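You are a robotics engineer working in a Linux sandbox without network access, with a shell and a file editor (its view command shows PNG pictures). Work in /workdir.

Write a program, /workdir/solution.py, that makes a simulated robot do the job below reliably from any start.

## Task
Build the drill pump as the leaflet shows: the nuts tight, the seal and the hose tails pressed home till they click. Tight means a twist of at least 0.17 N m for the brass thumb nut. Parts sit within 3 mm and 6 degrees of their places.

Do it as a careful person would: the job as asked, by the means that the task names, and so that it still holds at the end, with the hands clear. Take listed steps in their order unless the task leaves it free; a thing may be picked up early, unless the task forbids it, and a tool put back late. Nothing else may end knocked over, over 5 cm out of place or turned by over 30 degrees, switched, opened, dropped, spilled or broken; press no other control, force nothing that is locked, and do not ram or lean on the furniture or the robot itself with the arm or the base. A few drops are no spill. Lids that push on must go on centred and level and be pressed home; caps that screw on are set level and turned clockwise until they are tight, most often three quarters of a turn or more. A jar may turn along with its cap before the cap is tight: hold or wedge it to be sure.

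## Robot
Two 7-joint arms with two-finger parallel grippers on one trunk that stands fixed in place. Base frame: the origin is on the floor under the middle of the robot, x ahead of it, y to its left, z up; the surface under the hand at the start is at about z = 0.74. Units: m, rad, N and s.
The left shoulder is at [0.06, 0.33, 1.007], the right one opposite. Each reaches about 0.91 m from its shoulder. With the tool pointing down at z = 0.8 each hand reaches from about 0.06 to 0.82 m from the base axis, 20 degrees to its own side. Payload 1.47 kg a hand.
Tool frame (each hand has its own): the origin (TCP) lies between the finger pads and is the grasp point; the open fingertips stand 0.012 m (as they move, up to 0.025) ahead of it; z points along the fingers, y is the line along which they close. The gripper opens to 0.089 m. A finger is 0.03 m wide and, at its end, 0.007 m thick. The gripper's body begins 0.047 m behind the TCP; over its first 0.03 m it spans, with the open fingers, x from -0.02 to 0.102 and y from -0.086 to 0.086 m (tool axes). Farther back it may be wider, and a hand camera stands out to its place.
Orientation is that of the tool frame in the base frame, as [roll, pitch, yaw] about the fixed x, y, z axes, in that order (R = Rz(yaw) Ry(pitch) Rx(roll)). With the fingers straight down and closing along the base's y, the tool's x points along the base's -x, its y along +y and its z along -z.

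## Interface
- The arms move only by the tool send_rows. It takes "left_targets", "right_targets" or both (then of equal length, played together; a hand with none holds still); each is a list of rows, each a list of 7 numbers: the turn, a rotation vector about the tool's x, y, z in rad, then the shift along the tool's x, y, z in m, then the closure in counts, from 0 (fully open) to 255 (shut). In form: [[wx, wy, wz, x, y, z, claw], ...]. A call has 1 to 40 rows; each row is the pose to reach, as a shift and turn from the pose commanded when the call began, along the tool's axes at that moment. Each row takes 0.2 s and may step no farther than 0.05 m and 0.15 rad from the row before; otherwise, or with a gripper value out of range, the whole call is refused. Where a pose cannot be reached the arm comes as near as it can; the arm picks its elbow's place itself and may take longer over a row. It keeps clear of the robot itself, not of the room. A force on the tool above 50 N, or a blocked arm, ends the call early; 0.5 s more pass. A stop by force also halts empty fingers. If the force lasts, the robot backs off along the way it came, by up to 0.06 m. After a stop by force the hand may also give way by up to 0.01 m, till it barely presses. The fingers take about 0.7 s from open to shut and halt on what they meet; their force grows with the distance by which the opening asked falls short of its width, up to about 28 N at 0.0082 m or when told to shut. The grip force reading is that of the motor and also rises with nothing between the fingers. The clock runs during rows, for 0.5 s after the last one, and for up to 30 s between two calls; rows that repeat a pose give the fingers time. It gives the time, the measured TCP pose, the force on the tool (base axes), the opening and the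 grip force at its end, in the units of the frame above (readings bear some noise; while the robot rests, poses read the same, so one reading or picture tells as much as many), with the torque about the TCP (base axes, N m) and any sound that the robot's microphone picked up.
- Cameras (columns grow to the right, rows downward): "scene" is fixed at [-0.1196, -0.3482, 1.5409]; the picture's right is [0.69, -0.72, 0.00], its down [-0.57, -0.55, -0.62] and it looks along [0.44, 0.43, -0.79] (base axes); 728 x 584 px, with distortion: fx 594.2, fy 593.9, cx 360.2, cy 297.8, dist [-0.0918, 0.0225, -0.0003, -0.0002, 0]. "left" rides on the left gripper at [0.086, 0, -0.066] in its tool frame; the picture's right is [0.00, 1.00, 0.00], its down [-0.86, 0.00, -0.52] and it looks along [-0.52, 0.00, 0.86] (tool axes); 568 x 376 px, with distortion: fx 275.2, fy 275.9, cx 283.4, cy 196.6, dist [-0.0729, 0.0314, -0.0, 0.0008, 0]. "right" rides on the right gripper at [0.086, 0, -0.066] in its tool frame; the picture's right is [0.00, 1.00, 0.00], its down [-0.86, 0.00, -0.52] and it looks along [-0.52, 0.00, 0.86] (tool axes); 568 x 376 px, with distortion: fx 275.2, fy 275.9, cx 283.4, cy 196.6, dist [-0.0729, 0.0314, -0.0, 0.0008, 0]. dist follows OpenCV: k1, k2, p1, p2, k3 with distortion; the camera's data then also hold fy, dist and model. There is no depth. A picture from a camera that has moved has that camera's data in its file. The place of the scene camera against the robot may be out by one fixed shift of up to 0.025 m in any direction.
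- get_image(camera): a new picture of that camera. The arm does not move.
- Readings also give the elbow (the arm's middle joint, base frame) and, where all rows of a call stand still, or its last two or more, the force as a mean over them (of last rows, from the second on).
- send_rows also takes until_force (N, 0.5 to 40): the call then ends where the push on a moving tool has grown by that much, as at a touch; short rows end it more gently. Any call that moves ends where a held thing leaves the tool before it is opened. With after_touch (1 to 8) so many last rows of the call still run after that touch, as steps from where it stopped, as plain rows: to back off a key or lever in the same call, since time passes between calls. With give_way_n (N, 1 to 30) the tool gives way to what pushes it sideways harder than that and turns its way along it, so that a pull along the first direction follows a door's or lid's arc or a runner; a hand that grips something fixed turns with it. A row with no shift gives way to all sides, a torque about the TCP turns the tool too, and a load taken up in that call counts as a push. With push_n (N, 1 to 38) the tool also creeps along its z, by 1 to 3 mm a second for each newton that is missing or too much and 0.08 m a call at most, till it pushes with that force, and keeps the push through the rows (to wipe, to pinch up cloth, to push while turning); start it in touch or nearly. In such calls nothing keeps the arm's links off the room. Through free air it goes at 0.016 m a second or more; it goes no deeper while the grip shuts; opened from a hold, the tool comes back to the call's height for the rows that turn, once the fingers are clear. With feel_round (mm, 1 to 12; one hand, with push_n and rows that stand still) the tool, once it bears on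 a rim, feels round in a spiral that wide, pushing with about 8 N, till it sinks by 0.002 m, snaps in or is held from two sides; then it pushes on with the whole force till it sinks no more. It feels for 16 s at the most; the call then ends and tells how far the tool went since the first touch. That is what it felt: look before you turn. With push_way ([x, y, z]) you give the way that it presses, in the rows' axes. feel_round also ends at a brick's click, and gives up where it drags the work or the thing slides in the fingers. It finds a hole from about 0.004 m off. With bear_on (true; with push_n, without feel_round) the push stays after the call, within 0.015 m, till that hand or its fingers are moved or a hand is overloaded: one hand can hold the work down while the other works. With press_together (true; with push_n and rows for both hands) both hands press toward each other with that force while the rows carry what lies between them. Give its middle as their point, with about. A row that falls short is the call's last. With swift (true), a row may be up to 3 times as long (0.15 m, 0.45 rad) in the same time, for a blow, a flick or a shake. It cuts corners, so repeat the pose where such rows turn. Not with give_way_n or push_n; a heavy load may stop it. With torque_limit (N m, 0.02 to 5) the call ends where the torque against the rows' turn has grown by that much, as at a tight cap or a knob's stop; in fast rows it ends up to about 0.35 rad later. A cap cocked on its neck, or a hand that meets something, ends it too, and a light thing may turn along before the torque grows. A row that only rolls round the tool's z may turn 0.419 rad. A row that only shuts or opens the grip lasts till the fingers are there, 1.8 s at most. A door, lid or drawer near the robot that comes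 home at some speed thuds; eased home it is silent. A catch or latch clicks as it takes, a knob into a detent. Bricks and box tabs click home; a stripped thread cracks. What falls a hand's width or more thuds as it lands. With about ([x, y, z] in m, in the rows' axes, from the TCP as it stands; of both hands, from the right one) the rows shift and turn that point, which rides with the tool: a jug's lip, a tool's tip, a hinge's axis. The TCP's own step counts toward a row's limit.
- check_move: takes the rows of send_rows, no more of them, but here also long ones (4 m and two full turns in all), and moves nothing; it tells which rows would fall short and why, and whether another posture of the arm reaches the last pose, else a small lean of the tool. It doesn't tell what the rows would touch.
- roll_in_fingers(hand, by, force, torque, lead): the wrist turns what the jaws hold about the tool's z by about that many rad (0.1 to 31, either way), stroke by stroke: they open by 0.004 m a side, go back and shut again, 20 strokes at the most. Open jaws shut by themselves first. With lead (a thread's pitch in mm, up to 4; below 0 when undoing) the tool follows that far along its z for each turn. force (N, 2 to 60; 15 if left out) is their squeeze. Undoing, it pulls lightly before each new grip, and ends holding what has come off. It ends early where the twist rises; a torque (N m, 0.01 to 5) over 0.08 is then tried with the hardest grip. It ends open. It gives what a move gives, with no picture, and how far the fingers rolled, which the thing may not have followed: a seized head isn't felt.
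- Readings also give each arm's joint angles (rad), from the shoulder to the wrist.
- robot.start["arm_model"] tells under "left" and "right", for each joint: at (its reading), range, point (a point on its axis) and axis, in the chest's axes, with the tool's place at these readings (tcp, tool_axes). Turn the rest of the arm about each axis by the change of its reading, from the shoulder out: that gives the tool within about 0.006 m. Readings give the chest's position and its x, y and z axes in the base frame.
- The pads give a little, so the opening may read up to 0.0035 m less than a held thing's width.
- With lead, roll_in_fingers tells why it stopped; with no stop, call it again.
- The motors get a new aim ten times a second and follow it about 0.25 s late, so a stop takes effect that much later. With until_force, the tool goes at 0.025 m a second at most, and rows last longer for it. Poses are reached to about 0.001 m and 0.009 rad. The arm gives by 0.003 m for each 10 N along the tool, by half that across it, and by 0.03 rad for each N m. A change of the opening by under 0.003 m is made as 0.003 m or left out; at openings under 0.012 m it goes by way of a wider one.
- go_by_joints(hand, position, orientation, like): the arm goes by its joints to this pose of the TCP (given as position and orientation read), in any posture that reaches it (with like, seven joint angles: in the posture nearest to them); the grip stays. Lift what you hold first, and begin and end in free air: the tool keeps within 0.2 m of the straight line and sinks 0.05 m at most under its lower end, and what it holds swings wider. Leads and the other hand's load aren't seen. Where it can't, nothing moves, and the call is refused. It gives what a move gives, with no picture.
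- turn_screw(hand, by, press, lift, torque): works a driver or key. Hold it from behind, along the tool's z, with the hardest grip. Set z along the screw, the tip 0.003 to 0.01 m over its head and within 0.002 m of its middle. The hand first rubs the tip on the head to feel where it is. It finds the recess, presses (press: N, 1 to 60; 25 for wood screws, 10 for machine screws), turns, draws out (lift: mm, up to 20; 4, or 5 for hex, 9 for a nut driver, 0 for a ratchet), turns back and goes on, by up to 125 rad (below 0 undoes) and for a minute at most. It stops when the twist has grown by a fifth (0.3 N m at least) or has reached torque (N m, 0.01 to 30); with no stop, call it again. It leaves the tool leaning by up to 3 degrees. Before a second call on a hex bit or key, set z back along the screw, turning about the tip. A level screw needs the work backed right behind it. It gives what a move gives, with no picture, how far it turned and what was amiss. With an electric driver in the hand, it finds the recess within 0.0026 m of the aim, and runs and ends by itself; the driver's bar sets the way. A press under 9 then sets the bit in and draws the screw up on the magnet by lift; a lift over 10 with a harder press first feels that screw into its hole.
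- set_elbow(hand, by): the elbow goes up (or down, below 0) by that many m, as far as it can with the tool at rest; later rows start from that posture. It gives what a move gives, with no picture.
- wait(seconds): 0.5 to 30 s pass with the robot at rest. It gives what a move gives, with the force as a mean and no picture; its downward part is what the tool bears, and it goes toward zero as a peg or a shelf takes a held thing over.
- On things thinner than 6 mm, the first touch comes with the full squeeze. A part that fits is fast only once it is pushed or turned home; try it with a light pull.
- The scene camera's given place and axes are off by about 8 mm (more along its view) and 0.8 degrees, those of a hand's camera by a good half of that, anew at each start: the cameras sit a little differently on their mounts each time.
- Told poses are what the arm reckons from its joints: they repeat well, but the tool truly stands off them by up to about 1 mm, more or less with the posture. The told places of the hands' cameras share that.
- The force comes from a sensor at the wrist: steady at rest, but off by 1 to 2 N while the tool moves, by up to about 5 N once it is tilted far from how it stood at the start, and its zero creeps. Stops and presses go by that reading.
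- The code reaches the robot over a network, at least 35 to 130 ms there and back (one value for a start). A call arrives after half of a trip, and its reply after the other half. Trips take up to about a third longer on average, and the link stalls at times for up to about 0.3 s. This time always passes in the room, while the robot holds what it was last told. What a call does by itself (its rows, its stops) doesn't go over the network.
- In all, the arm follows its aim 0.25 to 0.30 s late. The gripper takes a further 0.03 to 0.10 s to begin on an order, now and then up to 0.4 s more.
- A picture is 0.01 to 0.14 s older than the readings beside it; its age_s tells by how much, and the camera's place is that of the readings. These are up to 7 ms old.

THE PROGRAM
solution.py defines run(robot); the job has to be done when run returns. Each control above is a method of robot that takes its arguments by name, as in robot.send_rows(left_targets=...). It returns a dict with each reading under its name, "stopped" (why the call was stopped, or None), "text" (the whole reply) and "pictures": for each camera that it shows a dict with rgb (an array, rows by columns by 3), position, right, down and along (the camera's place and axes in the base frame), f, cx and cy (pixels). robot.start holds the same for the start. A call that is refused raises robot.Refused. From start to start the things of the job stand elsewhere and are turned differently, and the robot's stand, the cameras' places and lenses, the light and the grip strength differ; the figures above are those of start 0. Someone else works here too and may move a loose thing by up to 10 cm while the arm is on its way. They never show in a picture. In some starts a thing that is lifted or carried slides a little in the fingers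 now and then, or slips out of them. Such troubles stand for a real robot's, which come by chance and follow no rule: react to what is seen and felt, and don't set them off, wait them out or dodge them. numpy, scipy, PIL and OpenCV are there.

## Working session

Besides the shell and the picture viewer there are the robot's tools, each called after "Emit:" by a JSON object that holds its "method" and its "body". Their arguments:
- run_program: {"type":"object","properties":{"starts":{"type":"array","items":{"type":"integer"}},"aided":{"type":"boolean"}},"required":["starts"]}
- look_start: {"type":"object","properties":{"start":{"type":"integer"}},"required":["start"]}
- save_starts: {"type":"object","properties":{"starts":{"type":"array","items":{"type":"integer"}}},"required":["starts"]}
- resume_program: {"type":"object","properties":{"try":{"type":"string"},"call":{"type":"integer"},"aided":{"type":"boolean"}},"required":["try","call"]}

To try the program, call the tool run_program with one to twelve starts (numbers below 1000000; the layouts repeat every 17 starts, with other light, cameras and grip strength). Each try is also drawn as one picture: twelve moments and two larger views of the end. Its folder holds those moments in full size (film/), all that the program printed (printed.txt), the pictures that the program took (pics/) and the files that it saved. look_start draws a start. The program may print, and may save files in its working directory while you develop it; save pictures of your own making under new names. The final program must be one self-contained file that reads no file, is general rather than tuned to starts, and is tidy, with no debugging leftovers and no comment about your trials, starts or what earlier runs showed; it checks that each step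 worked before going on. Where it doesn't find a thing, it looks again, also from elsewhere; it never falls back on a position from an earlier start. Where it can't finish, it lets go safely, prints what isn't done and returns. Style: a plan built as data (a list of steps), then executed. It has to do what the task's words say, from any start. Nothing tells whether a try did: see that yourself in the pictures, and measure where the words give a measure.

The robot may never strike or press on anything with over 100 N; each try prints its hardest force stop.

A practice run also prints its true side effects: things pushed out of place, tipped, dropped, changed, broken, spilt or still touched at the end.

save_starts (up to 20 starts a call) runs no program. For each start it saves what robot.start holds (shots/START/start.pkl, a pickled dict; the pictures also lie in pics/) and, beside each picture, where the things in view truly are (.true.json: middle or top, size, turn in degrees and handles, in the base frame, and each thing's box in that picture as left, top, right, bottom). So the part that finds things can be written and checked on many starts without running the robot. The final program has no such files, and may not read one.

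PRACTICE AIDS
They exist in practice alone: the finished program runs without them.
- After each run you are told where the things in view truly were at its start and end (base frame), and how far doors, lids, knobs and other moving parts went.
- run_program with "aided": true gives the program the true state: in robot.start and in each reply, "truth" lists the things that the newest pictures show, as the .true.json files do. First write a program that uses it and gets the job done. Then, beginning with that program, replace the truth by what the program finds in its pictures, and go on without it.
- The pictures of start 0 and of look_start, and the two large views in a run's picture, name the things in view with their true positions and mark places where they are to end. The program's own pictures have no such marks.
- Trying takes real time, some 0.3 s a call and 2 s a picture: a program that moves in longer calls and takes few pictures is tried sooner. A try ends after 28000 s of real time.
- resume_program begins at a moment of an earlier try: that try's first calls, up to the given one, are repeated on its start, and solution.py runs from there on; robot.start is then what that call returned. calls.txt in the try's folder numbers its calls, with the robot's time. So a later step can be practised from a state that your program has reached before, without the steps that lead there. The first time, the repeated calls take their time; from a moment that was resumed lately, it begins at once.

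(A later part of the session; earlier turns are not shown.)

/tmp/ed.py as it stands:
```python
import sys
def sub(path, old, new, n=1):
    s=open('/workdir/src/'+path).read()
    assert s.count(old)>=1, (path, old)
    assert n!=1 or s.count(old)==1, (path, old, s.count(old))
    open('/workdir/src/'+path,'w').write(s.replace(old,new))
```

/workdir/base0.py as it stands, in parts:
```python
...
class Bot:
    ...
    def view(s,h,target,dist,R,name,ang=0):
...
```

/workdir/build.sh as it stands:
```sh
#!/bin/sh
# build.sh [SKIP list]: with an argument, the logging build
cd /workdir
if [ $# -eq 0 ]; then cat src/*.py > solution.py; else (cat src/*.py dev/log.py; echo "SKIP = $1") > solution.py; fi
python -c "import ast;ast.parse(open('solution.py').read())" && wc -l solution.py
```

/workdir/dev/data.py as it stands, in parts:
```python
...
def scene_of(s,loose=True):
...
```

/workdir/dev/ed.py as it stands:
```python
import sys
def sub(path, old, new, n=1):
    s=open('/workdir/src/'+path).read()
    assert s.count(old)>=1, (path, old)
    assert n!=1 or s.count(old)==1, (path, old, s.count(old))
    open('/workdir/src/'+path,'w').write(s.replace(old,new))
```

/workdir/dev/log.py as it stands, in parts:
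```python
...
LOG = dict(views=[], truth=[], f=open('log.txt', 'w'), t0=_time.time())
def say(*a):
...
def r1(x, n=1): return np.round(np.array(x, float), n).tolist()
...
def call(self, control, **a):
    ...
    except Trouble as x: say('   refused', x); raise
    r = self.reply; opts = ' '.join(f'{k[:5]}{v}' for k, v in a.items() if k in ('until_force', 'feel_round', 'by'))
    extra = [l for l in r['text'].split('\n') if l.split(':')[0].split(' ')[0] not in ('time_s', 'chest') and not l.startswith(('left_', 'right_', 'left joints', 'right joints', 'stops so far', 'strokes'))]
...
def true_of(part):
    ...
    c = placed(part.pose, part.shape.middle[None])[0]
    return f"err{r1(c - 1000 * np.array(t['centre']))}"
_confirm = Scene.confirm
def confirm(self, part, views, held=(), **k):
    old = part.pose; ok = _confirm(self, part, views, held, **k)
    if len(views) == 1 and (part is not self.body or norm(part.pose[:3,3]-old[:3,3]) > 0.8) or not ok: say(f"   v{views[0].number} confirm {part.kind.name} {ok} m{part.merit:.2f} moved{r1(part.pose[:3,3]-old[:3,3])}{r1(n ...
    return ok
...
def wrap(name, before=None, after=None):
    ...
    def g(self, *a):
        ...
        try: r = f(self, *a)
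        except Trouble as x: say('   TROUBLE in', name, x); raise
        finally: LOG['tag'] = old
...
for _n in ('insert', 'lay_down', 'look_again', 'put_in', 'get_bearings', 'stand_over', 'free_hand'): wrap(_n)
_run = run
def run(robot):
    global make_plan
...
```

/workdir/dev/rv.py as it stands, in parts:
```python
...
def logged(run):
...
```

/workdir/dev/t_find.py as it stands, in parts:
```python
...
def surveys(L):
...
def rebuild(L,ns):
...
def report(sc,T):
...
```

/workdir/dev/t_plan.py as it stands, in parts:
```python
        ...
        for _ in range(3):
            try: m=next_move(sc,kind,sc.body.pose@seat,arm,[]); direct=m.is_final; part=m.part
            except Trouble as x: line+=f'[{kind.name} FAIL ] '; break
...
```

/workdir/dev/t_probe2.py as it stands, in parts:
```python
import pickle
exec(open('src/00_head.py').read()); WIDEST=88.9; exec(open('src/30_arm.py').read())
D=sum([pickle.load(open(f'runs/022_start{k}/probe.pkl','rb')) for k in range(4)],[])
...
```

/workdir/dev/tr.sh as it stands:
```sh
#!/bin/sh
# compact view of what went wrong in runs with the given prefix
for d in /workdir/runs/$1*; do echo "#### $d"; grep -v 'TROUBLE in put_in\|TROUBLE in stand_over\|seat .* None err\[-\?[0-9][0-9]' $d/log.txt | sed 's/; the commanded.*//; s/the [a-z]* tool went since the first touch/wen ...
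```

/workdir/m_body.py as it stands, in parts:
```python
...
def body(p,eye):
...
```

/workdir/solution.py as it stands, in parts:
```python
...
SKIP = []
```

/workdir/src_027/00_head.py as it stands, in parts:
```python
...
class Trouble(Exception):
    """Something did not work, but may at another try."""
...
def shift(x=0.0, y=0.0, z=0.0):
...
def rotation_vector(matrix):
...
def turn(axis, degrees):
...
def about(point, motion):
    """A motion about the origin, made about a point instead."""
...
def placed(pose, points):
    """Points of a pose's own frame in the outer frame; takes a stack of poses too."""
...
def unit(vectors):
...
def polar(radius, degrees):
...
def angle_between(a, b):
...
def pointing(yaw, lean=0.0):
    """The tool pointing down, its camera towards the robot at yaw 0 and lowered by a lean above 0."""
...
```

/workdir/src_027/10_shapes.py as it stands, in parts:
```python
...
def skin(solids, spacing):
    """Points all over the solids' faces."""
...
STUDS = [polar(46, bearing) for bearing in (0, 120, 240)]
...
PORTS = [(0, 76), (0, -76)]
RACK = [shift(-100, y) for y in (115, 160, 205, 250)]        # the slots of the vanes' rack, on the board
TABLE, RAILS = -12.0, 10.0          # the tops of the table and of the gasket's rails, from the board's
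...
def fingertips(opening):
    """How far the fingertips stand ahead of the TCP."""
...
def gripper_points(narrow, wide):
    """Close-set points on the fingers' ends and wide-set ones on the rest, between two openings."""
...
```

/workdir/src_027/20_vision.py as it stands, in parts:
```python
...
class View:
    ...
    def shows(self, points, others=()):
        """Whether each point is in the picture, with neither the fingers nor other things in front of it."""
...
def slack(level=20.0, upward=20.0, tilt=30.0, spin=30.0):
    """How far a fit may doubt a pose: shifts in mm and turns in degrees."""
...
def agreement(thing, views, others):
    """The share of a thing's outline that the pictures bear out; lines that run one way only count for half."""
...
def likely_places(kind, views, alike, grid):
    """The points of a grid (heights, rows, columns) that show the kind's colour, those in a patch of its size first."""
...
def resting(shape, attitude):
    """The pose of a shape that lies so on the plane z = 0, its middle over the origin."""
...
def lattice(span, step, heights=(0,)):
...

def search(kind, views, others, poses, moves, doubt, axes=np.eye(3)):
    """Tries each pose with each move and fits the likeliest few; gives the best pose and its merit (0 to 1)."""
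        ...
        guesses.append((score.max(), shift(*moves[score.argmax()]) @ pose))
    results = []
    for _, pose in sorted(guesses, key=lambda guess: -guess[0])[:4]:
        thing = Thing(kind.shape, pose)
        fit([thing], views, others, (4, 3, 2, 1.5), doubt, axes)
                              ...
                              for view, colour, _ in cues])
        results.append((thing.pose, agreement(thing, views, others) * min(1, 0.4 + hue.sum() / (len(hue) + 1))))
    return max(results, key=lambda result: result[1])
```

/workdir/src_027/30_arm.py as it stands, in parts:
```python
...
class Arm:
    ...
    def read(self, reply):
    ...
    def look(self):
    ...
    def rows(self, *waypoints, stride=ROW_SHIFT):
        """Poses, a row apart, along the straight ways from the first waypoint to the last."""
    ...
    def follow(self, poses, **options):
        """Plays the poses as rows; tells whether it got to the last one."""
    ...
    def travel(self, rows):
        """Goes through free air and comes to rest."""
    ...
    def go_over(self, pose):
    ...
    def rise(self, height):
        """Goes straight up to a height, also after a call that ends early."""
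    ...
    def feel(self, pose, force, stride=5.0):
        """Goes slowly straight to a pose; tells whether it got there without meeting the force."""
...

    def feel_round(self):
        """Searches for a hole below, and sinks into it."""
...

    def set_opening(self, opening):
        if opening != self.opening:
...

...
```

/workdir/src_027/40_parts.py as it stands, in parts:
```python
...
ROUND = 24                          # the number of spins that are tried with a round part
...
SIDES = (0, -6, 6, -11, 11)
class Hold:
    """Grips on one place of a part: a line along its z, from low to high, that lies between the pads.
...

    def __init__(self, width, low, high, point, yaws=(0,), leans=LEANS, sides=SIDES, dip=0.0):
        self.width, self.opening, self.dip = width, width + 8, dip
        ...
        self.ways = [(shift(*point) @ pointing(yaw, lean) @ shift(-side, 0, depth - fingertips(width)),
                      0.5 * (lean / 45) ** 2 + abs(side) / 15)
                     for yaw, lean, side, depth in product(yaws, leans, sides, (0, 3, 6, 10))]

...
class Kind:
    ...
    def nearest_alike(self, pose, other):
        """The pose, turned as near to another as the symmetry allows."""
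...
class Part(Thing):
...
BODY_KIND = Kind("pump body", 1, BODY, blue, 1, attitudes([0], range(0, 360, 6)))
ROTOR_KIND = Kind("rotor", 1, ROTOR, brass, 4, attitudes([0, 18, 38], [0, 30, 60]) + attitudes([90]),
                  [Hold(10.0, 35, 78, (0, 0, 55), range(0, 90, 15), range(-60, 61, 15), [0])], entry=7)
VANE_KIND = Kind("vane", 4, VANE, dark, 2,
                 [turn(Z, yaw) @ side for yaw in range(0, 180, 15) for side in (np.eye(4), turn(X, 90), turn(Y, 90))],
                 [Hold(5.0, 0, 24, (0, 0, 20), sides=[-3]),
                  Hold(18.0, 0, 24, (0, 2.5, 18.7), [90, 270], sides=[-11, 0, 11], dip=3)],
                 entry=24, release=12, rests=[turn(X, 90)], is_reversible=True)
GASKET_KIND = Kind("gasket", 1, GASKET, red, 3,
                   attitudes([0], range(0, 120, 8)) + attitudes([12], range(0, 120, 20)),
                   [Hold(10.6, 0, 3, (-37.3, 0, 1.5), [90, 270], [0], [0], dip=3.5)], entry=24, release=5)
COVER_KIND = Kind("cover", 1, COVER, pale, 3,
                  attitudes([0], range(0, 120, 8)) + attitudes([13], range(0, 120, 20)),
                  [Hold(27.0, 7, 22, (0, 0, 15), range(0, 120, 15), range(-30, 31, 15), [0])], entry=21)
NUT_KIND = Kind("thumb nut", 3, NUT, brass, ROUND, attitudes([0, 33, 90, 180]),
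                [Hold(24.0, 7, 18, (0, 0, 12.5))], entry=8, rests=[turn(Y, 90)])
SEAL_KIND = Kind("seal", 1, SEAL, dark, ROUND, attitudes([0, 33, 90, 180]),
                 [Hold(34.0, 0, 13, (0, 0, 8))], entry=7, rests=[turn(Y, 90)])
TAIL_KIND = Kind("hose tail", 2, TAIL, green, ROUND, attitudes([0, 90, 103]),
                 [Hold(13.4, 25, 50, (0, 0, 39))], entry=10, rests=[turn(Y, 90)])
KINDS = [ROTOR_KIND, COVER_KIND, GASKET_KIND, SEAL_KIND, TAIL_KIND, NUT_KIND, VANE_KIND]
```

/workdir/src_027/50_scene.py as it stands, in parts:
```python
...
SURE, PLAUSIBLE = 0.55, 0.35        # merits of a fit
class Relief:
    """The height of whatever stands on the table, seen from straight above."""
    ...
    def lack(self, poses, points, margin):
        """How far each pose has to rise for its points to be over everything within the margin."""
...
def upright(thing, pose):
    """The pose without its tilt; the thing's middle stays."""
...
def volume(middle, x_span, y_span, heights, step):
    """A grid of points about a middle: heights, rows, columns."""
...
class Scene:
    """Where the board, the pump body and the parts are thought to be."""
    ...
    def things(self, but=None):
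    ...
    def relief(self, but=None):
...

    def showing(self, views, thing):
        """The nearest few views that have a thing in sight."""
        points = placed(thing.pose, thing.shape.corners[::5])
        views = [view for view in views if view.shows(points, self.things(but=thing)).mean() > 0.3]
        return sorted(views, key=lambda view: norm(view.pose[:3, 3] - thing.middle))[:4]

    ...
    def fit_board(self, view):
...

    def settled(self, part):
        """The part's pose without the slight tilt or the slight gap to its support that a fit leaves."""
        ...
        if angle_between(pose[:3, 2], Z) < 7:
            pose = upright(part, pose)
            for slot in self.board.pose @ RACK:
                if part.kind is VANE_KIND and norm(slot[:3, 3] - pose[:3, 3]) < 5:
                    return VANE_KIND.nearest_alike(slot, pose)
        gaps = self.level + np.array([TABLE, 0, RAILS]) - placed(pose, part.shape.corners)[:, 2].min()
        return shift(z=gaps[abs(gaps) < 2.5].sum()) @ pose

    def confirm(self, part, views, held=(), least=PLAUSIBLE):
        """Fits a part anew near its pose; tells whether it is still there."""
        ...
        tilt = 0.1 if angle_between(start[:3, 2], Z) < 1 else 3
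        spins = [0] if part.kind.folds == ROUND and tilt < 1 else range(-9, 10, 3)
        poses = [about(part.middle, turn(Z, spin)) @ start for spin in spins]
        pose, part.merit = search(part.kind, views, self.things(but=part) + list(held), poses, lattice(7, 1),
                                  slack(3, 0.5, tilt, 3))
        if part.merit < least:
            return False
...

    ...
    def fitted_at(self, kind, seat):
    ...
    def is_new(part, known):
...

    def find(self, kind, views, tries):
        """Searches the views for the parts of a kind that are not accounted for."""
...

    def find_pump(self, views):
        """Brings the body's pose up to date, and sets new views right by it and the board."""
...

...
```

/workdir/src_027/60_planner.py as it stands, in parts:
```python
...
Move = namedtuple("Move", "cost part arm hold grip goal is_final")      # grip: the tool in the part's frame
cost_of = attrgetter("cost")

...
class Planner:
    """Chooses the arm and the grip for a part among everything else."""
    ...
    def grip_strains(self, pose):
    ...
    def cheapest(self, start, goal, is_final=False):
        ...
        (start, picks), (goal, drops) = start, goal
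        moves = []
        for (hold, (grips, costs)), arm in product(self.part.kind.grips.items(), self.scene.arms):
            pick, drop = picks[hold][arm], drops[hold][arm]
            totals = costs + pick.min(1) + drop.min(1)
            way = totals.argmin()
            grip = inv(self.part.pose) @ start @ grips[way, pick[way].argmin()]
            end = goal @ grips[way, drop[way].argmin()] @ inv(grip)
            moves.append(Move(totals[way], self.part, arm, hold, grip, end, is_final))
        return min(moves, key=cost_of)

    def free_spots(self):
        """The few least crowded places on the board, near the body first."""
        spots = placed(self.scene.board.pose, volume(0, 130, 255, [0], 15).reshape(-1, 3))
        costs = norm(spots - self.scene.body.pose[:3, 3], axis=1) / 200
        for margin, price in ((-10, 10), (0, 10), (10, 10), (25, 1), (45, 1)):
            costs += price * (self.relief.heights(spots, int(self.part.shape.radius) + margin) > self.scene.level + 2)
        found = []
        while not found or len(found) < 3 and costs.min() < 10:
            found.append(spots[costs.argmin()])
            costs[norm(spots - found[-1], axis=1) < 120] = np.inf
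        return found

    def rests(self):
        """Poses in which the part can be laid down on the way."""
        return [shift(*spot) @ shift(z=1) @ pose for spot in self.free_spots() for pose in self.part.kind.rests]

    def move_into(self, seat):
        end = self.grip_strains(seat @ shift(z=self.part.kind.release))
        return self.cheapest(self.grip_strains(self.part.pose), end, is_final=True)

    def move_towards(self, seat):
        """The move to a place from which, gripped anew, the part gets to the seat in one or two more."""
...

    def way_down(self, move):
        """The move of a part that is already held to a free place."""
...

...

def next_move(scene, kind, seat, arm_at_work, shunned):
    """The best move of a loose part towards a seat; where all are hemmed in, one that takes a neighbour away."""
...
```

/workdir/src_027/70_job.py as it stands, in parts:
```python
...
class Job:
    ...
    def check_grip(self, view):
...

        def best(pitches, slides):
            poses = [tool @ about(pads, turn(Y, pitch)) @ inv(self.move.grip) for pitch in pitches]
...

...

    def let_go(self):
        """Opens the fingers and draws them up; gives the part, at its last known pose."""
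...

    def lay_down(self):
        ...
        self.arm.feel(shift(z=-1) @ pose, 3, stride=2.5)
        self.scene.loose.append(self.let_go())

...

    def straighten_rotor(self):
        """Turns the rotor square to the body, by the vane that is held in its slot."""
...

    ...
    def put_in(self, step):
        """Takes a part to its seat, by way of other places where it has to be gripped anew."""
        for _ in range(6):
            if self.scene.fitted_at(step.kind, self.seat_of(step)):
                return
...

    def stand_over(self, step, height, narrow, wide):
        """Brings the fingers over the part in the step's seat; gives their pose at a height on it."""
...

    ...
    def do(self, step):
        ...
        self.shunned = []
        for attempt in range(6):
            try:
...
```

```bash
cd /workdir && python - <<'EOF'
exec(open('/workdir/dev/rv.py').read())
for run,ns in (('027_start9',(0,5,11,53,58,60)),('027_start5',(0,5,11,55,57)),('027_start13',(5,11,25,66,68))):
    L=logged(run)
    for n in ns:
        x=L[n]; print(run[-2:],n,[(np.round(placed(p,np.array([[0,0,25.]]))[0][:2]).tolist(),round(np.degrees(np.arctan2(p[1,2],p[0,2])))) for k,p in x['loose'] if k=='hose tail'],[(t['centre'][:2],t['yaw']) for t in x['truth'] if 'tail' in t['name']])
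EOF
```

```text
t9 0 [] [([0.3, -0.141], -72.0), ([0.292, -0.255], -23.0)]
t9 5 [] [([0.3, -0.141], -72.0), ([0.292, -0.255], -23.0)]
t9 11 [([292.0, -255.0], -113), ([301.0, -140.0], -162)] [([0.3, -0.141], -72.0), ([0.292, -0.255], -23.0)]
t9 53 [([292.0, -255.0], -113), ([301.0, -140.0], -162)] [([0.313, -0.137], -72.0), ([0.297, -0.243], -23.0)]
t9 58 [([292.0, -255.0], -113)] [([0.424, -0.005], 13.0), ([0.297, -0.242], -23.0)]
t9 60 [] [([0.424, -0.005], 13.0), ([0.297, -0.242], -23.0)]
t5 0 [] [([0.546, -0.136], 117.0), ([0.28, -0.14], 47.0)]
t5 5 [] [([0.546, -0.136], 117.0), ([0.28, -0.14], 47.0)]
t5 11 [([546.0, -137.0], 116), ([279.0, -141.0], 47)] [([0.546, -0.136], 117.0), ([0.28, -0.14], 47.0)]
t5 55 [([279.0, -141.0], 47)] [([0.427, 0.044], 20.0), ([0.276, -0.154], -42.0)]
t5 57 [] [([0.427, 0.044], 20.0), ([0.276, -0.154], -42.0)]
13 5 [] [([0.358, 0.073], 43.0), ([0.491, -0.13], 53.0)]
13 11 [([358.0, 72.0], 61), ([492.0, -131.0], 76)] [([0.358, 0.073], 43.0), ([0.491, -0.13], 53.0)]
13 25 [([364.0, 69.0], 62), ([498.0, -132.0], 77)] [([0.363, 0.07], -28.0), ([0.497, -0.132], -13.0)]
13 66 [([498.0, -132.0], 77)] [([0.524, 0.146], 177.0), ([0.494, -0.144], -13.0)]
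13 68 [] [([0.524, 0.146], 177.0), ([0.494, -0.144], -13.0)]
```

```bash
cd /workdir && cat > /tmp/t.py <<'EOF'
exec(open('/workdir/dev/t_find.py').read())
src=open('/workdir/src/20_vision.py').read(); src=src[src.index('def search('):].replace('[:4]','[:24]').replace("    return max(results","    print([(round(g,2),round(angle_between(p[:3,2],Z)),round(angle_between(r[0][:3,2],Z)),round(float(r[1]),2)) for (g,p),r in zip(sorted(guesses,key=lambda g:-g[0]),results)]) if max(r[1] for r in results)>.3 else 0\n    return max(results")
L=logged('027_start4')
for ns in surveys(L)[1:3]:
    sc,V,T=rebuild(L,ns); sc.find_pump(V); exec(src); sc.find(NUT_KIND,V,3); print(report(sc,T))
    exec(open('/workdir/src/20_vision.py').read())
EOF
OMP_NUM_THREADS=1 python /tmp/t.py | sed 's/np.float[0-9]*//g; s/[()]//g'
```

```text
[2.59, 33, 41, 0.45, 2.46, 33, 45, 0.41, 2.43, 0, 16, 0.47, 2.39, 33, 33, 0.43, 2.36, 33, 30, 0.48, 2.35, 33, 35, 0.48, 2.33, 33, 34, 0.47, 2.29, 33, 31, 0.47, 2.26, 90, 90, 0.72, 2.25, 180, 171, 0.46, 2.24, 33, 39, 0.47, 2.24, 33, 41, 0.42, 2.17, 90, 92, 0.39, 2.12, 33, 29, 0.4, 2.11, 90, 90, 0.72, 2.08, 33, 32, 0.49, 2.03, 90, 85, 0.39, 1.99, 90, 80, 0.41, 1.99, 90, 97, 0.35, 1.96, 90, 83, 0.36, 1.96, 33, 31, 0.47, 1.95, 90, 94, 0.4, 1.94, 90, 100, 0.37, 1.93, 90, 89, 0.34]
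[1.99, 90, 87, 0.67, 1.86, 90, 87, 0.66, 1.85, 180, 175, 0.46, 1.77, 0, 9, 0.43, 1.64, 90, 96, 0.35, 1.63, 33, 33, 0.42, 1.62, 33, 35, 0.38, 1.61, 33, 36, 0.45, 1.61, 33, 32, 0.36, 1.6, 90, 84, 0.37, 1.6, 33, 41, 0.44, 1.6, 90, 94, 0.49, 1.57, 90, 90, 0.44, 1.56, 33, 27, 0.47, 1.54, 90, 93, 0.45, 1.54, 33, 33, 0.44, 1.52, 90, 88, 0.4, 1.52, 33, 39, 0.45, 1.5, 33, 28, 0.45, 1.49, 90, 92, 0.4, 1.48, 33, 22, 0.39, 1.48, 90, 88, 0.43, 1.48, 90, 81, 0.46, 1.47, 90, 79, 0.39]
 MISSING seal MISSING hose tail
[2.62, 33, 39, 0.45, 2.61, 0, 7, 0.44, 2.53, 33, 38, 0.42, 2.47, 33, 27, 0.49, 2.39, 33, 33, 0.41, 2.39, 33, 33, 0.46, 2.39, 33, 30, 0.46, 2.38, 33, 36, 0.5, 2.32, 90, 91, 0.77, 2.3, 33, 41, 0.48, 2.29, 90, 91, 0.77, 2.27, 180, 173, 0.43, 2.25, 33, 33, 0.42, 2.25, 33, 37, 0.48, 2.24, 33, 28, 0.41, 2.11, 90, 90, 0.41, 2.1, 33, 32, 0.47, 2.09, 90, 86, 0.4, 2.09, 90, 98, 0.36, 2.06, 90, 83, 0.4, 2.04, 90, 82, 0.43, 2.04, 90, 91, 0.37, 2.04, 90, 84, 0.4, 2.03, 90, 88, 0.4]
[1.12, 0, 5, 0.4, 1.1, 90, 89, 0.69, 1.08, 90, 89, 0.7, 1.03, 180, 177, 0.44, 1.01, 90, 92, 0.44, 1.01, 90, 92, 0.38, 1.0, 33, 30, 0.45, 0.97, 33, 42, 0.42, 0.96, 33, 38, 0.47, 0.96, 90, 90, 0.45, 0.96, 33, 39, 0.4, 0.95, 33, 38, 0.46, 0.92, 33, 37, 0.43, 0.9, 33, 42, 0.46, 0.89, 33, 36, 0.44, 0.89, 90, 84, 0.35, 0.89, 90, 84, 0.34, 0.88, 33, 30, 0.46, 0.88, 33, 26, 0.44, 0.87, 90, 99, 0.34, 0.86, 90, 93, 0.32, 0.86, 33, 41, 0.38, 0.86, 90, 95, 0.42, 0.85, 90, 87, 0.45]
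 MISSING seal MISSING hose tail
```

```bash
cd /workdir && python - <<'EOF'
exec(open('/workdir/dev/ed.py').read())
# search: go on while the result is doubtful
sub('20_vision.py','''    results = []
    for _, pose in sorted(guesses, key=lambda guess: -guess[0])[:4]:
        thing''','''    best, merit = None, -1.0
    for rank, (_, pose) in enumerate(sorted(guesses, key=lambda guess: -guess[0])[:20]):
        if rank > 3 and not 0.3 < merit < 0.62:         # clearly there, or clearly not
            break
        thing''')
sub('20_vision.py','''        results.append((thing.pose, agreement(thing, views, others) * min(1, 0.4 + hue.sum() / (len(hue) + 1))))
    return max(results, key=lambda result: result[1])''','''        own = agreement(thing, views, others) * min(1, 0.4 + hue.sum() / (len(hue) + 1))
        if own > merit:
            best, merit = thing.pose, own
    return best, merit''')
sub('50_scene.py','''        spins = [0] if part.kind.folds == ROUND and tilt < 1 else range(-9, 10, 3)
        poses = [about(part.middle, turn(Z, spin)) @ start for spin in spins]
        pose, part.merit = search(part.kind, views, self.things(but=part) + list(held), poses, lattice(7, 1),
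                                  slack(3, 0.5, tilt, 3))
''','''        pose, part.merit = start, 0.0
        for span, spins in ((2, range(-1, 2)), (8, range(-9, 10, 3))):
            poses = [about(part.middle, turn(Z, spin)) @ start for spin in spins]
            if part.merit < 0.62:
                found = search(part.kind, views, self.things(but=part) + list(held), poses, lattice(span, 1),
                               slack(3, 0.5, tilt, 3))
                pose, part.merit = max((pose, part.merit), found, key=lambda result: result[1])
''')
s=open('/workdir/src/50_scene.py').read()
a=s.index('    def find(self'); b=s.index('    def find_pump')
s=s[:a]+'''    def locate(self, kind, spot, views, others, span):
        """The best fit of a part about a spot, however it lies and on whatever."""
        supports = Relief([self.board, self.body] + self.fitted, self.level + TABLE)
        heights = supports.heights(spot + lattice(span + 8, 4), 0)
        floors = np.arange(max(heights.min() - 9, supports.table), heights.max() + 2, 4)
        part = Part(kind, shift(*spot[:2], np.median(heights)))
        views = self.showing(views, part, others)
        if views:
            poses = [shift(*spot[:2], floors.mean()) @ pose for pose in kind.lies]
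            part.pose, part.merit = search(kind, views, others, poses, lattice(span, 2, floors - floors.mean()),
                                           slack(10, 5, 15, 15))
        if kind.folds != ROUND and part.merit > 0.2:
            poses = [part.pose @ turn(Z, spin) for spin in range(0, 360 // kind.folds, 5)]
            part.pose, part.merit = search(kind, views, others, poses, lattice(2, 1), slack(5, 5, 10, 5))
        part.pose = self.settled(part)
        return part

    def look_closely(self, part, view):
        """Fits a loose part to a picture from near by; tells whether it is there, or close to there."""
        self.confirm(part, [view], least=0.15)
        if self.slot_of(part, part.pose) is not None:       # the rack's slot blurs a vane's outline
            return part.merit > 0.15
        if part.merit < SURE:
            other = self.locate(part.kind, part.middle, [view], self.things(but=part), 24)
            if other.merit > part.merit + 0.05 and self.is_new(other, self.things(but=part)[3:]):
                part.pose, part.merit = other.pose, other.merit
        return part.merit > PLAUSIBLE

    def find(self, kind, views, tries):
        """Searches the views for the parts of a kind that are not accounted for."""
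        missing = self.missing(kind)
        alike = [part for part in self.loose + self.fitted if part.kind.colour is kind.colour]
        grid = placed(self.board.pose, volume((40, 0, 0), 240, 330, [8, 30, 55], 3))
        found = []
        for spot in islice(likely_places(kind, views, alike, grid), tries if missing else 0):
            part = self.locate(kind, spot, views, self.things(), max(12, 0.65 * kind.shape.radius))
            if part.merit > PLAUSIBLE and self.is_new(part, found + alike):
                found.append(part)
            if sum(part.merit > SURE for part in found) >= missing:
                break
        self.loose += sorted(found, key=lambda part: -part.merit)[:missing]

'''+s[b:]
open('/workdir/src/50_scene.py','w').write(s)
sub('50_scene.py','''    def showing(self, views, thing):
        """The nearest few views that have a thing in sight."""
        points = placed(thing.pose, thing.shape.corners[::5])
        views = [view for view in views if view.shows(points, self.things(but=thing)).mean() > 0.3]
''','''    def showing(self, views, thing, others=None):
        """The nearest few views that have a thing in sight."""
        points = placed(thing.pose, thing.shape.corners[::5])
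        views = [view for view in views if view.shows(points, others or self.things(but=thing)).mean() > 0.3]
''')
sub('50_scene.py','''            pose = upright(part, pose)
            for slot in self.board.pose @ RACK:
                if part.kind is VANE_KIND and norm(slot[:3, 3] - pose[:3, 3]) < 5:
                    return VANE_KIND.nearest_alike(slot, pose)
''','''            pose = upright(part, pose)
        if self.slot_of(part, pose) is not None:
            return VANE_KIND.nearest_alike(self.slot_of(part, pose), pose)
''')
sub('50_scene.py','''    def settled(self, part):''','''    def slot_of(self, part, pose):
        """The slot of the rack in which a vane of this pose stands, or None."""
        return next((slot for slot in self.board.pose @ RACK if part.kind is VANE_KIND
                     and norm(slot[:3, 3] - pose[:3, 3]) < 5 and angle_between(pose[:3, 2], Z) < 12), None)

    def settled(self, part):''')
sub('50_scene.py','self.is_new(other, self.things(but=part)[3:])','self.is_new(other, set(self.loose + self.fitted) - {part})')
sub('40_parts.py','dip=3.5)','dip=5)')
EOF
cat > dev/t_drop.py <<'EOF'
# how often is a dropped part without a grip?
exec(open('/workdir/dev/data.py').read())
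SEATS=[(ROTOR_KIND,shift(z=7))]+[(VANE_KIND,turn(Z,90*k)@shift(19.1,0,16)) for k in range(4)]+[(GASKET_KIND,shift(z=40)),(COVER_KIND,shift(z=43))]+[(NUT_KIND,shift(*a,56)) for a in STUDS]+[(SEAL_KIND,shift(z=59))]+[(TAIL_KIND,shift(*a,30)) for a in PORTS]
ATT={'rotor':[18,18,90],'vane':[0],'gasket':[0],'cover':[0],'thumb nut':[0,90,90,180],'seal':[0,90,180,180],'hose tail':[90,90,90,0]}
rng=np.random.default_rng(int(sys.argv[1])); only=os.environ.get('K','')
for s in map(int,sys.argv[1:]):
    sc,V,T=scene_of(s); line=''; t0=time.time()
    for kind,seat in SEATS:
        part=next(p for p in sc.loose if p.kind is kind); others=[p for p in sc.loose if p.kind is kind and p is not part]
        rel=sc.relief(but=part); home=part.middle
        for trial in range(1 if only in kind.name else 0):
            for _ in range(500):
                att=turn(Z,rng.uniform(0,360))@(turn(X,90) if kind is VANE_KIND else turn(Y,rng.choice(ATT[kind.name])))
                xy=home[:2]+rng.normal(0,25,2); P=shift(*xy,0)@resting(kind.shape,att); pts=placed(P,skin(kind.shape.solids,4)); h=rel.heights(pts,0)
                floor=rel.heights(np.r_[xy,0],0)
                if floor<sc.level+11 and rel.lack(P,skin(kind.shape.solids,4),0)<floor+.5 and xy[0]>sc.board.pose[0,3]-190: break
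            part.pose=shift(z=floor)@P; keep=sc.loose; 
            for o in others: o.kind=BODY_KIND
            seq=''
            for step in range(5):
                try: m=next_move(sc,kind,sc.body.pose@seat,sc.arms[0],[])
                except Trouble as x: seq+='FAIL'; break
                seq+=('%.0f'%m.cost)+('' if m.part is part else 'n')+' '
                m.part.pose=m.goal
                if m.is_final: break
            else: seq+='LOOP'
            for o in others: o.kind=kind
            if seq.count(' ')>1 or 'L' in seq: line+=f"{kind.name[-4:]}({angle_between(att[:3,2],Z):.0f}@{np.round((inv(sc.board.pose)@np.r_[xy,0,1])[:2]).astype(int)}) {seq}; "
        sc.loose.remove(part); sc.fitted.append(part); part.pose=sc.body.pose@seat@shift(z=-6*(kind is NUT_KIND))
    print(s%17,line,'%.0fs'%(time.time()-t0),flush=True)
EOF
sed -i 's/for o in others: o.kind=BODY_KIND/for o in others: o.kind=copy.copy(kind)/; s/^rng=/import copy\nrng=/' dev/t_drop.py
export OMP_NUM_THREADS=1; timeout 560 python dev/t_drop.py 18 19 20 21 22 23 24 25 > /tmp/a.txt 2>&1 & timeout 560 python dev/t_drop.py 26 27 28 29 30 31 32 33 34 > /tmp/b.txt 2>&1; wait; cat /tmp/a.txt /tmp/b.txt
```

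```text
1 vane(90@[-60 186]) 4n 4n FAIL; vane(90@[ 47 253]) 26 18 7 ; vane(90@[ -88 -107]) 24 18 8 ; vane(90@[-113  249]) 19 7 ;  nut(90@[ 203 -105]) 12 6 ;  33s
2 vane(90@[-62  83]) 23 8 ; vane(90@[-101  176]) 30 18 8 ; vane(90@[-99 217]) 18 8 ; vane(90@[-95 256]) 26 18 8 ; seal(180@[-59 239]) 19 6 ;  29s
3 vane(90@[-118  114]) 18 7 ; vane(90@[-102  111]) 19 7 ; vane(90@[-90 157]) 20 7 ; vane(90@[-116  244]) 18 7 ;  nut(180@[145  60]) FAIL;  nut(90@[-179 -222]) 11 6 ;  34s
4 vane(90@[-81 131]) 25 18 7 ; vane(90@[-135  157]) 28 17 8 ; vane(90@[-81 234]) 26 18 8 ; vane(90@[-115  228]) 19 7 ;  nut(180@[177 -99]) FAIL; seal(180@[-40 278]) 19 7 ;  41s
5 otor(90@[-38 235]) 6n 6n FAIL; vane(90@[-110  144]) 35 18 7 ; vane(90@[-116  139]) 25 18 7 ; vane(90@[121  80]) 3n 26 19 7 ; vane(90@[ 44 148]) 25 18 7 ;  nut(90@[-56  45]) 10 6 ;  nut(90@[134 -57]) 10 6 ;  57s
6 vane(90@[-104   97]) 27 20 7 ; vane(90@[-116  137]) 19 7 ; vane(90@[-86 185]) 22 8 ; vane(90@[-86 210]) 19 7 ;  nut(180@[ -96 -250]) FAIL;  nut(90@[163  30]) 10 6 ;  38s
7 vane(90@[-96 135]) 26 18 7 ; vane(90@[-111  132]) 26 18 7 ; vane(90@[-96 212]) 26 19 7 ; vane(90@[-87 218]) 21 7 ;  nut(180@[ -90 -196]) 3n FAIL;  nut(180@[-74  74]) FAIL;  58s
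8 vane(90@[-64 143]) 4n 4n FAIL; vane(90@[-111 -128]) 19 7 ; vane(90@[117 112]) 24 17 7 ; vane(90@[-93 216]) 18 7 ;  nut(90@[130 -10]) 10 6 ;  nut(90@[ -49 -281]) 11 6 ; seal(180@[121  31]) 18 5 ; tail(90@[ 198 -264]) FAIL;  58s
9 vane(90@[-111  113]) 19 7 ; vane(90@[-140  109]) 37 19 7 ; vane(90@[-80 227]) 18 7 ; vane(90@[-22 260]) 21 7 ;  nut(180@[155  35]) FAIL;  nut(90@[-178 -171]) 22 6 ; seal(180@[-107   74]) 18 6 ;  39s
10 vane(90@[-111  109]) 18 7 ; vane(90@[-91 130]) 25 18 7 ; vane(90@[-102  230]) 6n 19 7 ; vane(90@[-86 -36]) 19 7 ; tail(90@[112 -89]) 11 6 ;  31s
11 otor(90@[ 36 185]) 11 2 ; vane(90@[-40 101]) 29 18 7 ; vane(90@[-80 159]) 16 7 ; vane(90@[-90 201]) 20 8 ; vane(90@[-150  261]) 25 18 7 ; seal(180@[-183  217]) FAIL; tail(90@[-186 -254]) 12 6 ;  36s
12 otor(90@[ -4 274]) FAIL; vane(90@[-87 104]) 25 18 7 ; vane(90@[-88 158]) 20 7 ; vane(90@[-87 190]) 19 7 ; vane(90@[-100  256]) 25 18 7 ;  nut(180@[-113  -47]) FAIL;  31s
13 vane(90@[-72  88]) 27 18 7 ; vane(90@[-81 150]) 19 7 ; vane(90@[-98 186]) 20 8 ; vane(90@[-98 235]) 20 7 ;  nut(180@[-50 -70]) FAIL;  28s
14 vane(90@[-109   79]) FAIL; vane(90@[-64 184]) 5n FAIL; vane(90@[-140 -163]) 25 19 8 ; vane(90@[-97 208]) 26 18 7 ;  nut(180@[-74 -50]) FAIL;  35s
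15 vane(90@[-112  112]) 19 7 ; vane(90@[-50 123]) FAIL; vane(90@[-107  229]) 23 7 ; vane(90@[-115  270]) 30 17 7 ;  nut(180@[-163 -170]) FAIL; seal(180@[-10 266]) 18 6 ;  36s
16 vane(90@[-158   98]) 19 7 ; vane(90@[-102  163]) 18 7 ; vane(90@[-53 211]) 25 18 7 ; vane(90@[-90 239]) 18 7 ;  nut(90@[109 -50]) 15 6 ; seal(90@[109  70]) 13 5 ;  48s
0 vane(90@[-137  102]) 28 17 7 ; vane(90@[-109  186]) 29 17 7 ; vane(90@[-118  189]) 25 17 7 ; vane(90@[-151  266]) 27 17 7 ;  nut(180@[149 -42]) 5n FAIL;  nut(90@[-152 -282]) 12 6 ; seal(180@[74 79]) 18 7 ;  62s
```

```bash
cd /workdir && python - <<'EOF'
exec(open('/workdir/dev/ed.py').read())
def cut(path,a,b,new):
    s=open('/workdir/src/'+path).read(); i=s.index(a); j=s.index(b,i) if b else len(s)
    open('/workdir/src/'+path,'w').write(s[:i]+new+s[j:])
open('/workdir/dev/ed.py','a').write('''
def cut(path,a,b,new):
    s=open('/workdir/src/'+path).read(); i=s.index(a); j=s.index(b,i) if b else len(s)
    open('/workdir/src/'+path,'w').write(s[:i]+new+s[j:])
''')
sub('40_parts.py','sides=SIDES, dip=0.0):','sides=SIDES, dip=0.0, price=0.0):')
sub('40_parts.py','0.5 * (lean / 45) ** 2 + abs(side) / 15)','price + 0.5 * (lean / 45) ** 2 + abs(side) / 15)')
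sub('40_parts.py','''range(-60, 61, 15), [0])], entry=7)''','''range(-60, 61, 15), [0]),
                   Hold(56.0, 7, 33, (0, 0, 20), [45], sides=[0], price=5)], entry=7)''')
sub('40_parts.py','''[Hold(13.4, 25, 50, (0, 0, 39))], entry=10''','''[Hold(13.4, 25, 50, (0, 0, 39)), Hold(24.6, 12, 25, (0, 0, 18.5), price=5)],
                 entry=10''')
cut('60_planner.py','        moves = []\n        for rest, last in zip','    def way_down','''        moves = []
        for rest, last in zip(rests, lasts):
            onward = min(last, *(self.cheapest(rest, other).cost + more + 2 for other, more in zip(rests, lasts)))
            for gap in (0, 10):         # where a finger is in the way, the part sinks the last bit by itself
                move = self.cheapest(start, self.grip_strains(shift(z=gap) @ rest[0]) if gap else rest)
                moves.append(move._replace(cost=move.cost + onward + gap))
        return min(moves, key=cost_of)

    def push(self):
        """The push with shut fingers that leaves the most ways to grip the part."""
        part, points = self.part, skin(self.part.shape.solids, 4)
        outline = placed(part.pose, points)
        pushes = [Push(np.inf, None, None, None)]
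        for bearing in range(0, 360, 20):
            way = np.r_[polar(1.0, bearing), 0]
            slid = np.array([shift(*length * way) @ part.pose for length in (10, 20, 30)])
            before, after = abs(placed(inv(self.scene.board.pose), part.middle + [0 * way, 30 * way])[:, :2])
            if self.relief.lack(slid, points, 0).max() > 2 or (after > np.maximum(before + 6, (150, 275))).any():
                continue
            behind = part.middle + way * ((outline - part.middle) @ way).min() - 19 * way
            behind[2] = outline[:, 2].min() + 2.5 + fingertips(0)
            poses = np.array([[shift(*behind + length * way) @ pointing(bearing + yaw) for length in (0, 14, 28, 42)]
                              for yaw in (0, 90, 180, 270)])
            grips = sum(np.isfinite(strain).sum() for strains in self.grip_strains(slid[-1])[1].values()
                        for strain in strains.values())
            for arm, strains in self.strains(poses, 0, 0).items():
                pushes += [Push(strain.max() - 2 * np.log(grips + 0.01), arm, way[0], way[-1])
                           for strain, way in zip(strains, poses)]
        return min(pushes, key=cost_of)

''')
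cut('60_planner.py','def next_move',None,'''def next_move(planners, seat):
    """The best move of one of some like parts towards a seat."""
    move = min((planner.move_into(seat) for planner in planners), key=cost_of)
    if move.cost > (10 if move.part.kind.folds == ROUND else 20):
        move = min(move, *(planner.move_towards(seat) for planner in planners), key=cost_of)
    return move


''')
sub('60_planner.py','cost_of = attrgetter','Push = namedtuple("Push", "cost arm first last")\ncost_of = attrgetter')
cut('30_arm.py','    def feel_round','    def set_opening','''    def bear_down(self, **options):
        """Pushes straight down with 8 N for a moment."""
        self.follow([self.pose] * 4, push_n=8, push_way=(-Z @ self.pose[:3, :3]).tolist(), **options)

''')
cut('70_job.py','        def best(pitches','    def let_go','''        def best(pitches):
            poses = [tool @ about(pads, turn(Y, pitch)) @ inv(self.move.grip) for pitch in pitches]
            return search(part.kind, [view], [], poses, np.outer(range(-8, 13), axes[:, 2]),
                          slack(0.2, 0.5, 0.3, 0.3), axes)

        slid, turned = best([0]), best(range(-24, 25, 4))
        pose, part.merit = turned if turned[1] > slid[1] + 0.12 else slid
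        part.pose = tool @ inv(self.move.grip)
        if part.merit > 0.3 and part.kind is not VANE_KIND and norm(pose[:3, 3] - part.pose[:3, 3]) > 1.5:
            self.move, part.pose = self.move._replace(grip=inv(pose) @ tool), pose

    def check_hold(self):
        if abs(self.arm.width - self.move.hold.width) > 2.5:
            raise Trouble(f"the {self.move.part.kind.name} has slipped")

    # ------------------------------------------------------------ handling

    def pick(self, move):
        """Grips a part and lifts it; tells whether it did, and not if the part lies otherwise than planned."""
        arm, part, hold = move.arm, move.part, move.hold
        planned = part.pose @ move.grip
        self.approach(arm, planned, hold.opening)
        view = arm.look()
        self.scene.fit_board(view)
        if not self.scene.look_closely(part, view):
            self.scene.loose.remove(part)
            raise Trouble(f"the {part.kind.name} is not where it was")
        pose = part.pose @ move.grip
        if norm(pose[:3, 3] - planned[:3, 3]) > 8 or norm(rotation_vector(inv(pose) @ planned)) > 0.2:
            return False
        ends, _ = gripper_points(round(hold.width), round(hold.opening))
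        pose = shift(z=np.clip(self.scene.relief(but=part).lack(pose, ends, 0) + 1, 0, 2)) @ pose
        arm.go_over(pose)
        if arm.feel(shift(z=3) @ pose, 5):
            arm.feel(shift(z=-hold.dip) @ pose, 3, stride=1.5)
        if arm.pose[2, 3] - pose[2, 3] > 1.5:
            self.shunned.append((arm, planned))
            raise Trouble(f"the fingers met something beside the {part.kind.name}")
        arm.set_opening(0)
        if abs(arm.width - hold.width) > 2.5:
            self.shunned.append((arm, planned))
            raise Trouble(f"the fingers did not get the {part.kind.name}")
        self.scene.loose.remove(part)
        self.move = move._replace(grip=inv(part.pose) @ arm.pose)
        arm.travel(arm.rows(arm.pose, shift(z=30) @ arm.pose, stride=8))
        return True

    def push_free(self, push):
        self.approach(push.arm, push.first, 0)
        self.arm.go_over(push.first)
        if self.arm.feel(push.first, 4):
            self.arm.feel(push.last, 8)
        self.shunned.append((push.arm, push.first))

    def carry(self):
        """Takes the held part to a place over its goal."""
        self.arm.travel(self.way_to(shift(z=20) @ self.move.goal @ self.move.grip))
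        self.check_hold()

''')
cut('70_job.py','        self.scene.loose.append(self.let_go())','    def straighten_rotor','''        part = self.let_go()
        part.pose = shift(z=self.scene.relief().lack(part.pose, part.shape.corners, 0).clip(-12, 0)) @ part.pose
        self.scene.loose.append(part)

    def height_over(self, seat):
        self.check_hold()
        return (self.arm.pose @ inv(self.move.grip))[2, 3] - seat[2, 3]

    def insert(self, step):
        """Lowers the held part into its seat, until it can be left to sink."""
        arm, kind = self.arm, step.kind
        caught = kind.release + 0.4 * (kind.entry - kind.release)
        self.carry()
        hover = arm.pose
        for attempt in range(3):
            view = arm.look()
            self.check_grip(view)
            if attempt and self.move.part.merit < 0.2 and kind is not VANE_KIND:
                break
            seat = kind.nearest_alike(self.find_seat(step, view, [self.move.part]), self.move.goal)
            arm.go_over(seat @ self.move.grip)
            arm.feel(shift(z=kind.release) @ seat @ self.move.grip, 4, stride=2.5)
            if self.height_over(seat) > caught:
                arm.bear_down()
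            if self.height_over(seat) > caught:
                arm.bear_down(feel_round=3)
                self.check_grip(arm.look())
            if self.height_over(seat) < caught + 0.5:
                return
            arm.rise(hover[2, 3])
        self.shunned.append((arm, self.move.goal @ self.move.grip))
        raise Trouble(f"the {kind.name} does not go in")

''')
cut('70_job.py','        for _ in range(6):\n            if self.scene.fitted_at','    def stand_over','''        scene, kind = self.scene, step.kind
        for _ in range(8):
            if scene.fitted_at(kind, self.seat_of(step)):
                return
            planners = [Planner(scene, part, self.arm, self.shunned) for part in scene.loose if part.kind is kind]
            if not planners:
                raise Trouble(f"no loose {kind.name} is in sight")
            move = next_move(planners, self.seat_of(step))
            if np.isinf(move.cost):
                push = min((planner.push() for planner in planners), key=cost_of)
                if np.isfinite(push.cost):
                    self.push_free(push)
                raise Trouble(f"the {kind.name} is hemmed in")
            if not self.pick(move):
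                continue
            if move.is_final:
                self.insert(step)
                if kind is VANE_KIND:
                    self.straighten_rotor()
                self.let_go()
                self.see_seated(step)
            else:
                self.lay_down()
        raise Trouble(f"the {kind.name} cannot be brought to its seat")

''')
sub('70_job.py','for attempt in range(6):','for attempt in range(10):')
EOF
python - <<'EOF'
p='/workdir/dev/t_drop.py'; s=open(p).read()
s=s.replace("""                try: m=next_move(sc,kind,sc.body.pose@seat,sc.arms[0],[])
                except Trouble as x: seq+='FAIL'; break
""","""                pl=Planner(sc,part,sc.arms[0],[]); m=next_move([pl],sc.body.pose@seat)
                if np.isinf(m.cost):
                    pu=pl.push()
                    if np.isinf(pu.cost): seq+='FAIL'; break
                    seq+='P%.0f '%pu.cost; part.pose=shift(*30*unit(pu.last[:3,3]-pu.first[:3,3]))@part.pose; continue
""").replace("m.part.pose=m.goal","m.part.pose=shift(z=rel.lack(m.goal,part.shape.corners,0).clip(-12,0))@m.goal")
s=s.replace("if seq.count(' ')>1 or 'L' in seq:","if 'P' in seq or 'L' in seq or kind is not VANE_KIND and seq.count(' ')>1:")
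open(p,'w').write(s)
p='/workdir/dev/t_plan.py'; s=open(p).read()
s=s.replace("next_move(sc,kind,sc.body.pose@seat,arm,[])","next_move([Planner(sc,p,arm,[]) for p in sc.loose if p.kind is kind],sc.body.pose@seat)")
open(p,'w').write(s)
EOF
export OMP_NUM_THREADS=1; timeout 575 python dev/t_drop.py 18 19 20 21 22 23 24 25 > /tmp/a.txt 2>&1 & timeout 575 python dev/t_drop.py 26 27 28 29 30 31 32 33 34 > /tmp/b.txt 2>&1; wait; cat /tmp/a.txt /tmp/b.txt
```

```text
1 vane(90@[-60 186]) P-4 26 18 7 ;  nut(90@[ 203 -105]) 12 6 ;  52s
2 seal(180@[-59 239]) 19 6 ;  51s
3  nut(180@[145  60]) 27 6 ;  nut(90@[-179 -222]) 11 6 ;  59s
4  nut(180@[177 -99]) FAIL; seal(180@[-40 278]) 19 7 ;  75s
5 otor(90@[-38 235]) 21 2 ;  nut(90@[-56  45]) 10 6 ;  nut(90@[134 -57]) 10 6 ;  80s
6  nut(180@[ -96 -250]) 27 6 ;  nut(90@[163  30]) 10 6 ;  68s
7  nut(180@[ -90 -196]) 28 6 ;  nut(180@[-74  74]) 29 6 ;  75s
9  nut(180@[155  35]) 27 6 ;  nut(90@[-178 -171]) 22 6 ; seal(180@[-107   74]) 18 7 ;  94s
10 vane(90@[-102  230]) P-8 16 7 ; tail(90@[112 -89]) 11 7 ;  69s
11 otor(90@[ 36 185]) 11 2 ; seal(180@[-183  217]) 30 7 ; tail(90@[-186 -254]) 12 6 ;  79s
12 otor(90@[ -4 274]) P10 FAIL;  nut(180@[-113  -47]) 27 6 ;  60s
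13  nut(180@[-50 -70]) 27 6 ;  52s
14 vane(90@[-109   79]) P-6 21 7 ; vane(90@[-64 184]) P4 28 19 7 ;  nut(180@[-74 -50]) 27 6 ;  63s
15 vane(90@[-50 123]) FAIL;  nut(180@[-163 -170]) 27 6 ; seal(180@[-10 266]) 18 6 ;  71s
```

```bash
cd /workdir && python - <<'EOF'
p='/workdir/dev/log.py'; s=open(p).read()
s=s.replace("_run = run\n","""_carry = Job.carry
DROPPED = set(); RNG = np.random.default_rng()
def carry(self):
    if 'DROP' in SKIP and LOG['step'] not in DROPPED:
        DROPPED.add(LOG['step']); arm = self.arm
        arm.travel(arm.rows(arm.pose, shift(*RNG.normal(0, 6, 2), RNG.uniform(20, 45)) @ arm.pose @ turn(Y, RNG.normal(0, 6))))
        arm.set_opening(self.move.hold.opening); arm.set_opening(0); say('   DROPPED'); raise Trouble('dropped on purpose')
    _carry(self)
Job.carry = carry
wrap('push_free', lambda s, p: say(f"  PUSH {p.arm.hand} cost{p.cost:.1f} {r1(p.first[:3,3])} to {r1(p.last[:3,3])}"))
_close = Scene.look_closely
def look_closely(self, part, view):
    old = part.pose; ok = _close(self, part, view)
    say(f"   v{view.number} close {part.kind.name} {ok} m{part.merit:.2f} moved{r1(part.pose[:3,3]-old[:3,3])}{r1(np.degrees(rotation_vector(part.pose@inv(old))),0)} {true_of(part)}"); return ok
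Scene.look_closely = look_closely
_run = run
""")
s=s.replace("if len(views) == 1 and (part is not self.body or norm(part.pose[:3,3]-old[:3,3]) > 0.8) or not ok:","if len(views) == 1 and part is self.body and (norm(part.pose[:3,3]-old[:3,3]) > 1.5 or not ok):")
s=s.replace("('until_force', 'feel_round', 'by')","('until_force', 'feel_round', 'by', 'push_n')")
s=s.replace("except Trouble as x: say('   TROUBLE in', name, x); raise","except Trouble as x:\n            if not hasattr(x, 'told'): x.told = 1; say('   TROUBLE in', name, x, f'w{self.arm.width:.1f}')\n            raise")
s=s.replace("""return f"err{r1(c - 1000 * np.array(t['centre']))}\"""","""return f"err{r1(c - 1000 * np.array(t['centre']))}" + (f" tilt{angle_between(part.pose[:3,2],Z):.0f}/{t.get('tilt')}" if abs(angle_between(part.pose[:3,2],Z) - t.get('tilt', 0)) > 5 else '')""")
open(p,'w').write(s)
p='/workdir/dev/tr.sh'; s=open(p).read()
s=s.replace("'TROUBLE in put_in\\|TROUBLE in stand_over\\|seat","'on purpose\\|DROPPED\\|seat").replace("\\|SLIP'","\\|SLIP\\|PUSH'")
open(p,'w').write(s)
EOF
./build.sh "['tighten','DROP']"
```

```text
1752 solution.py
```

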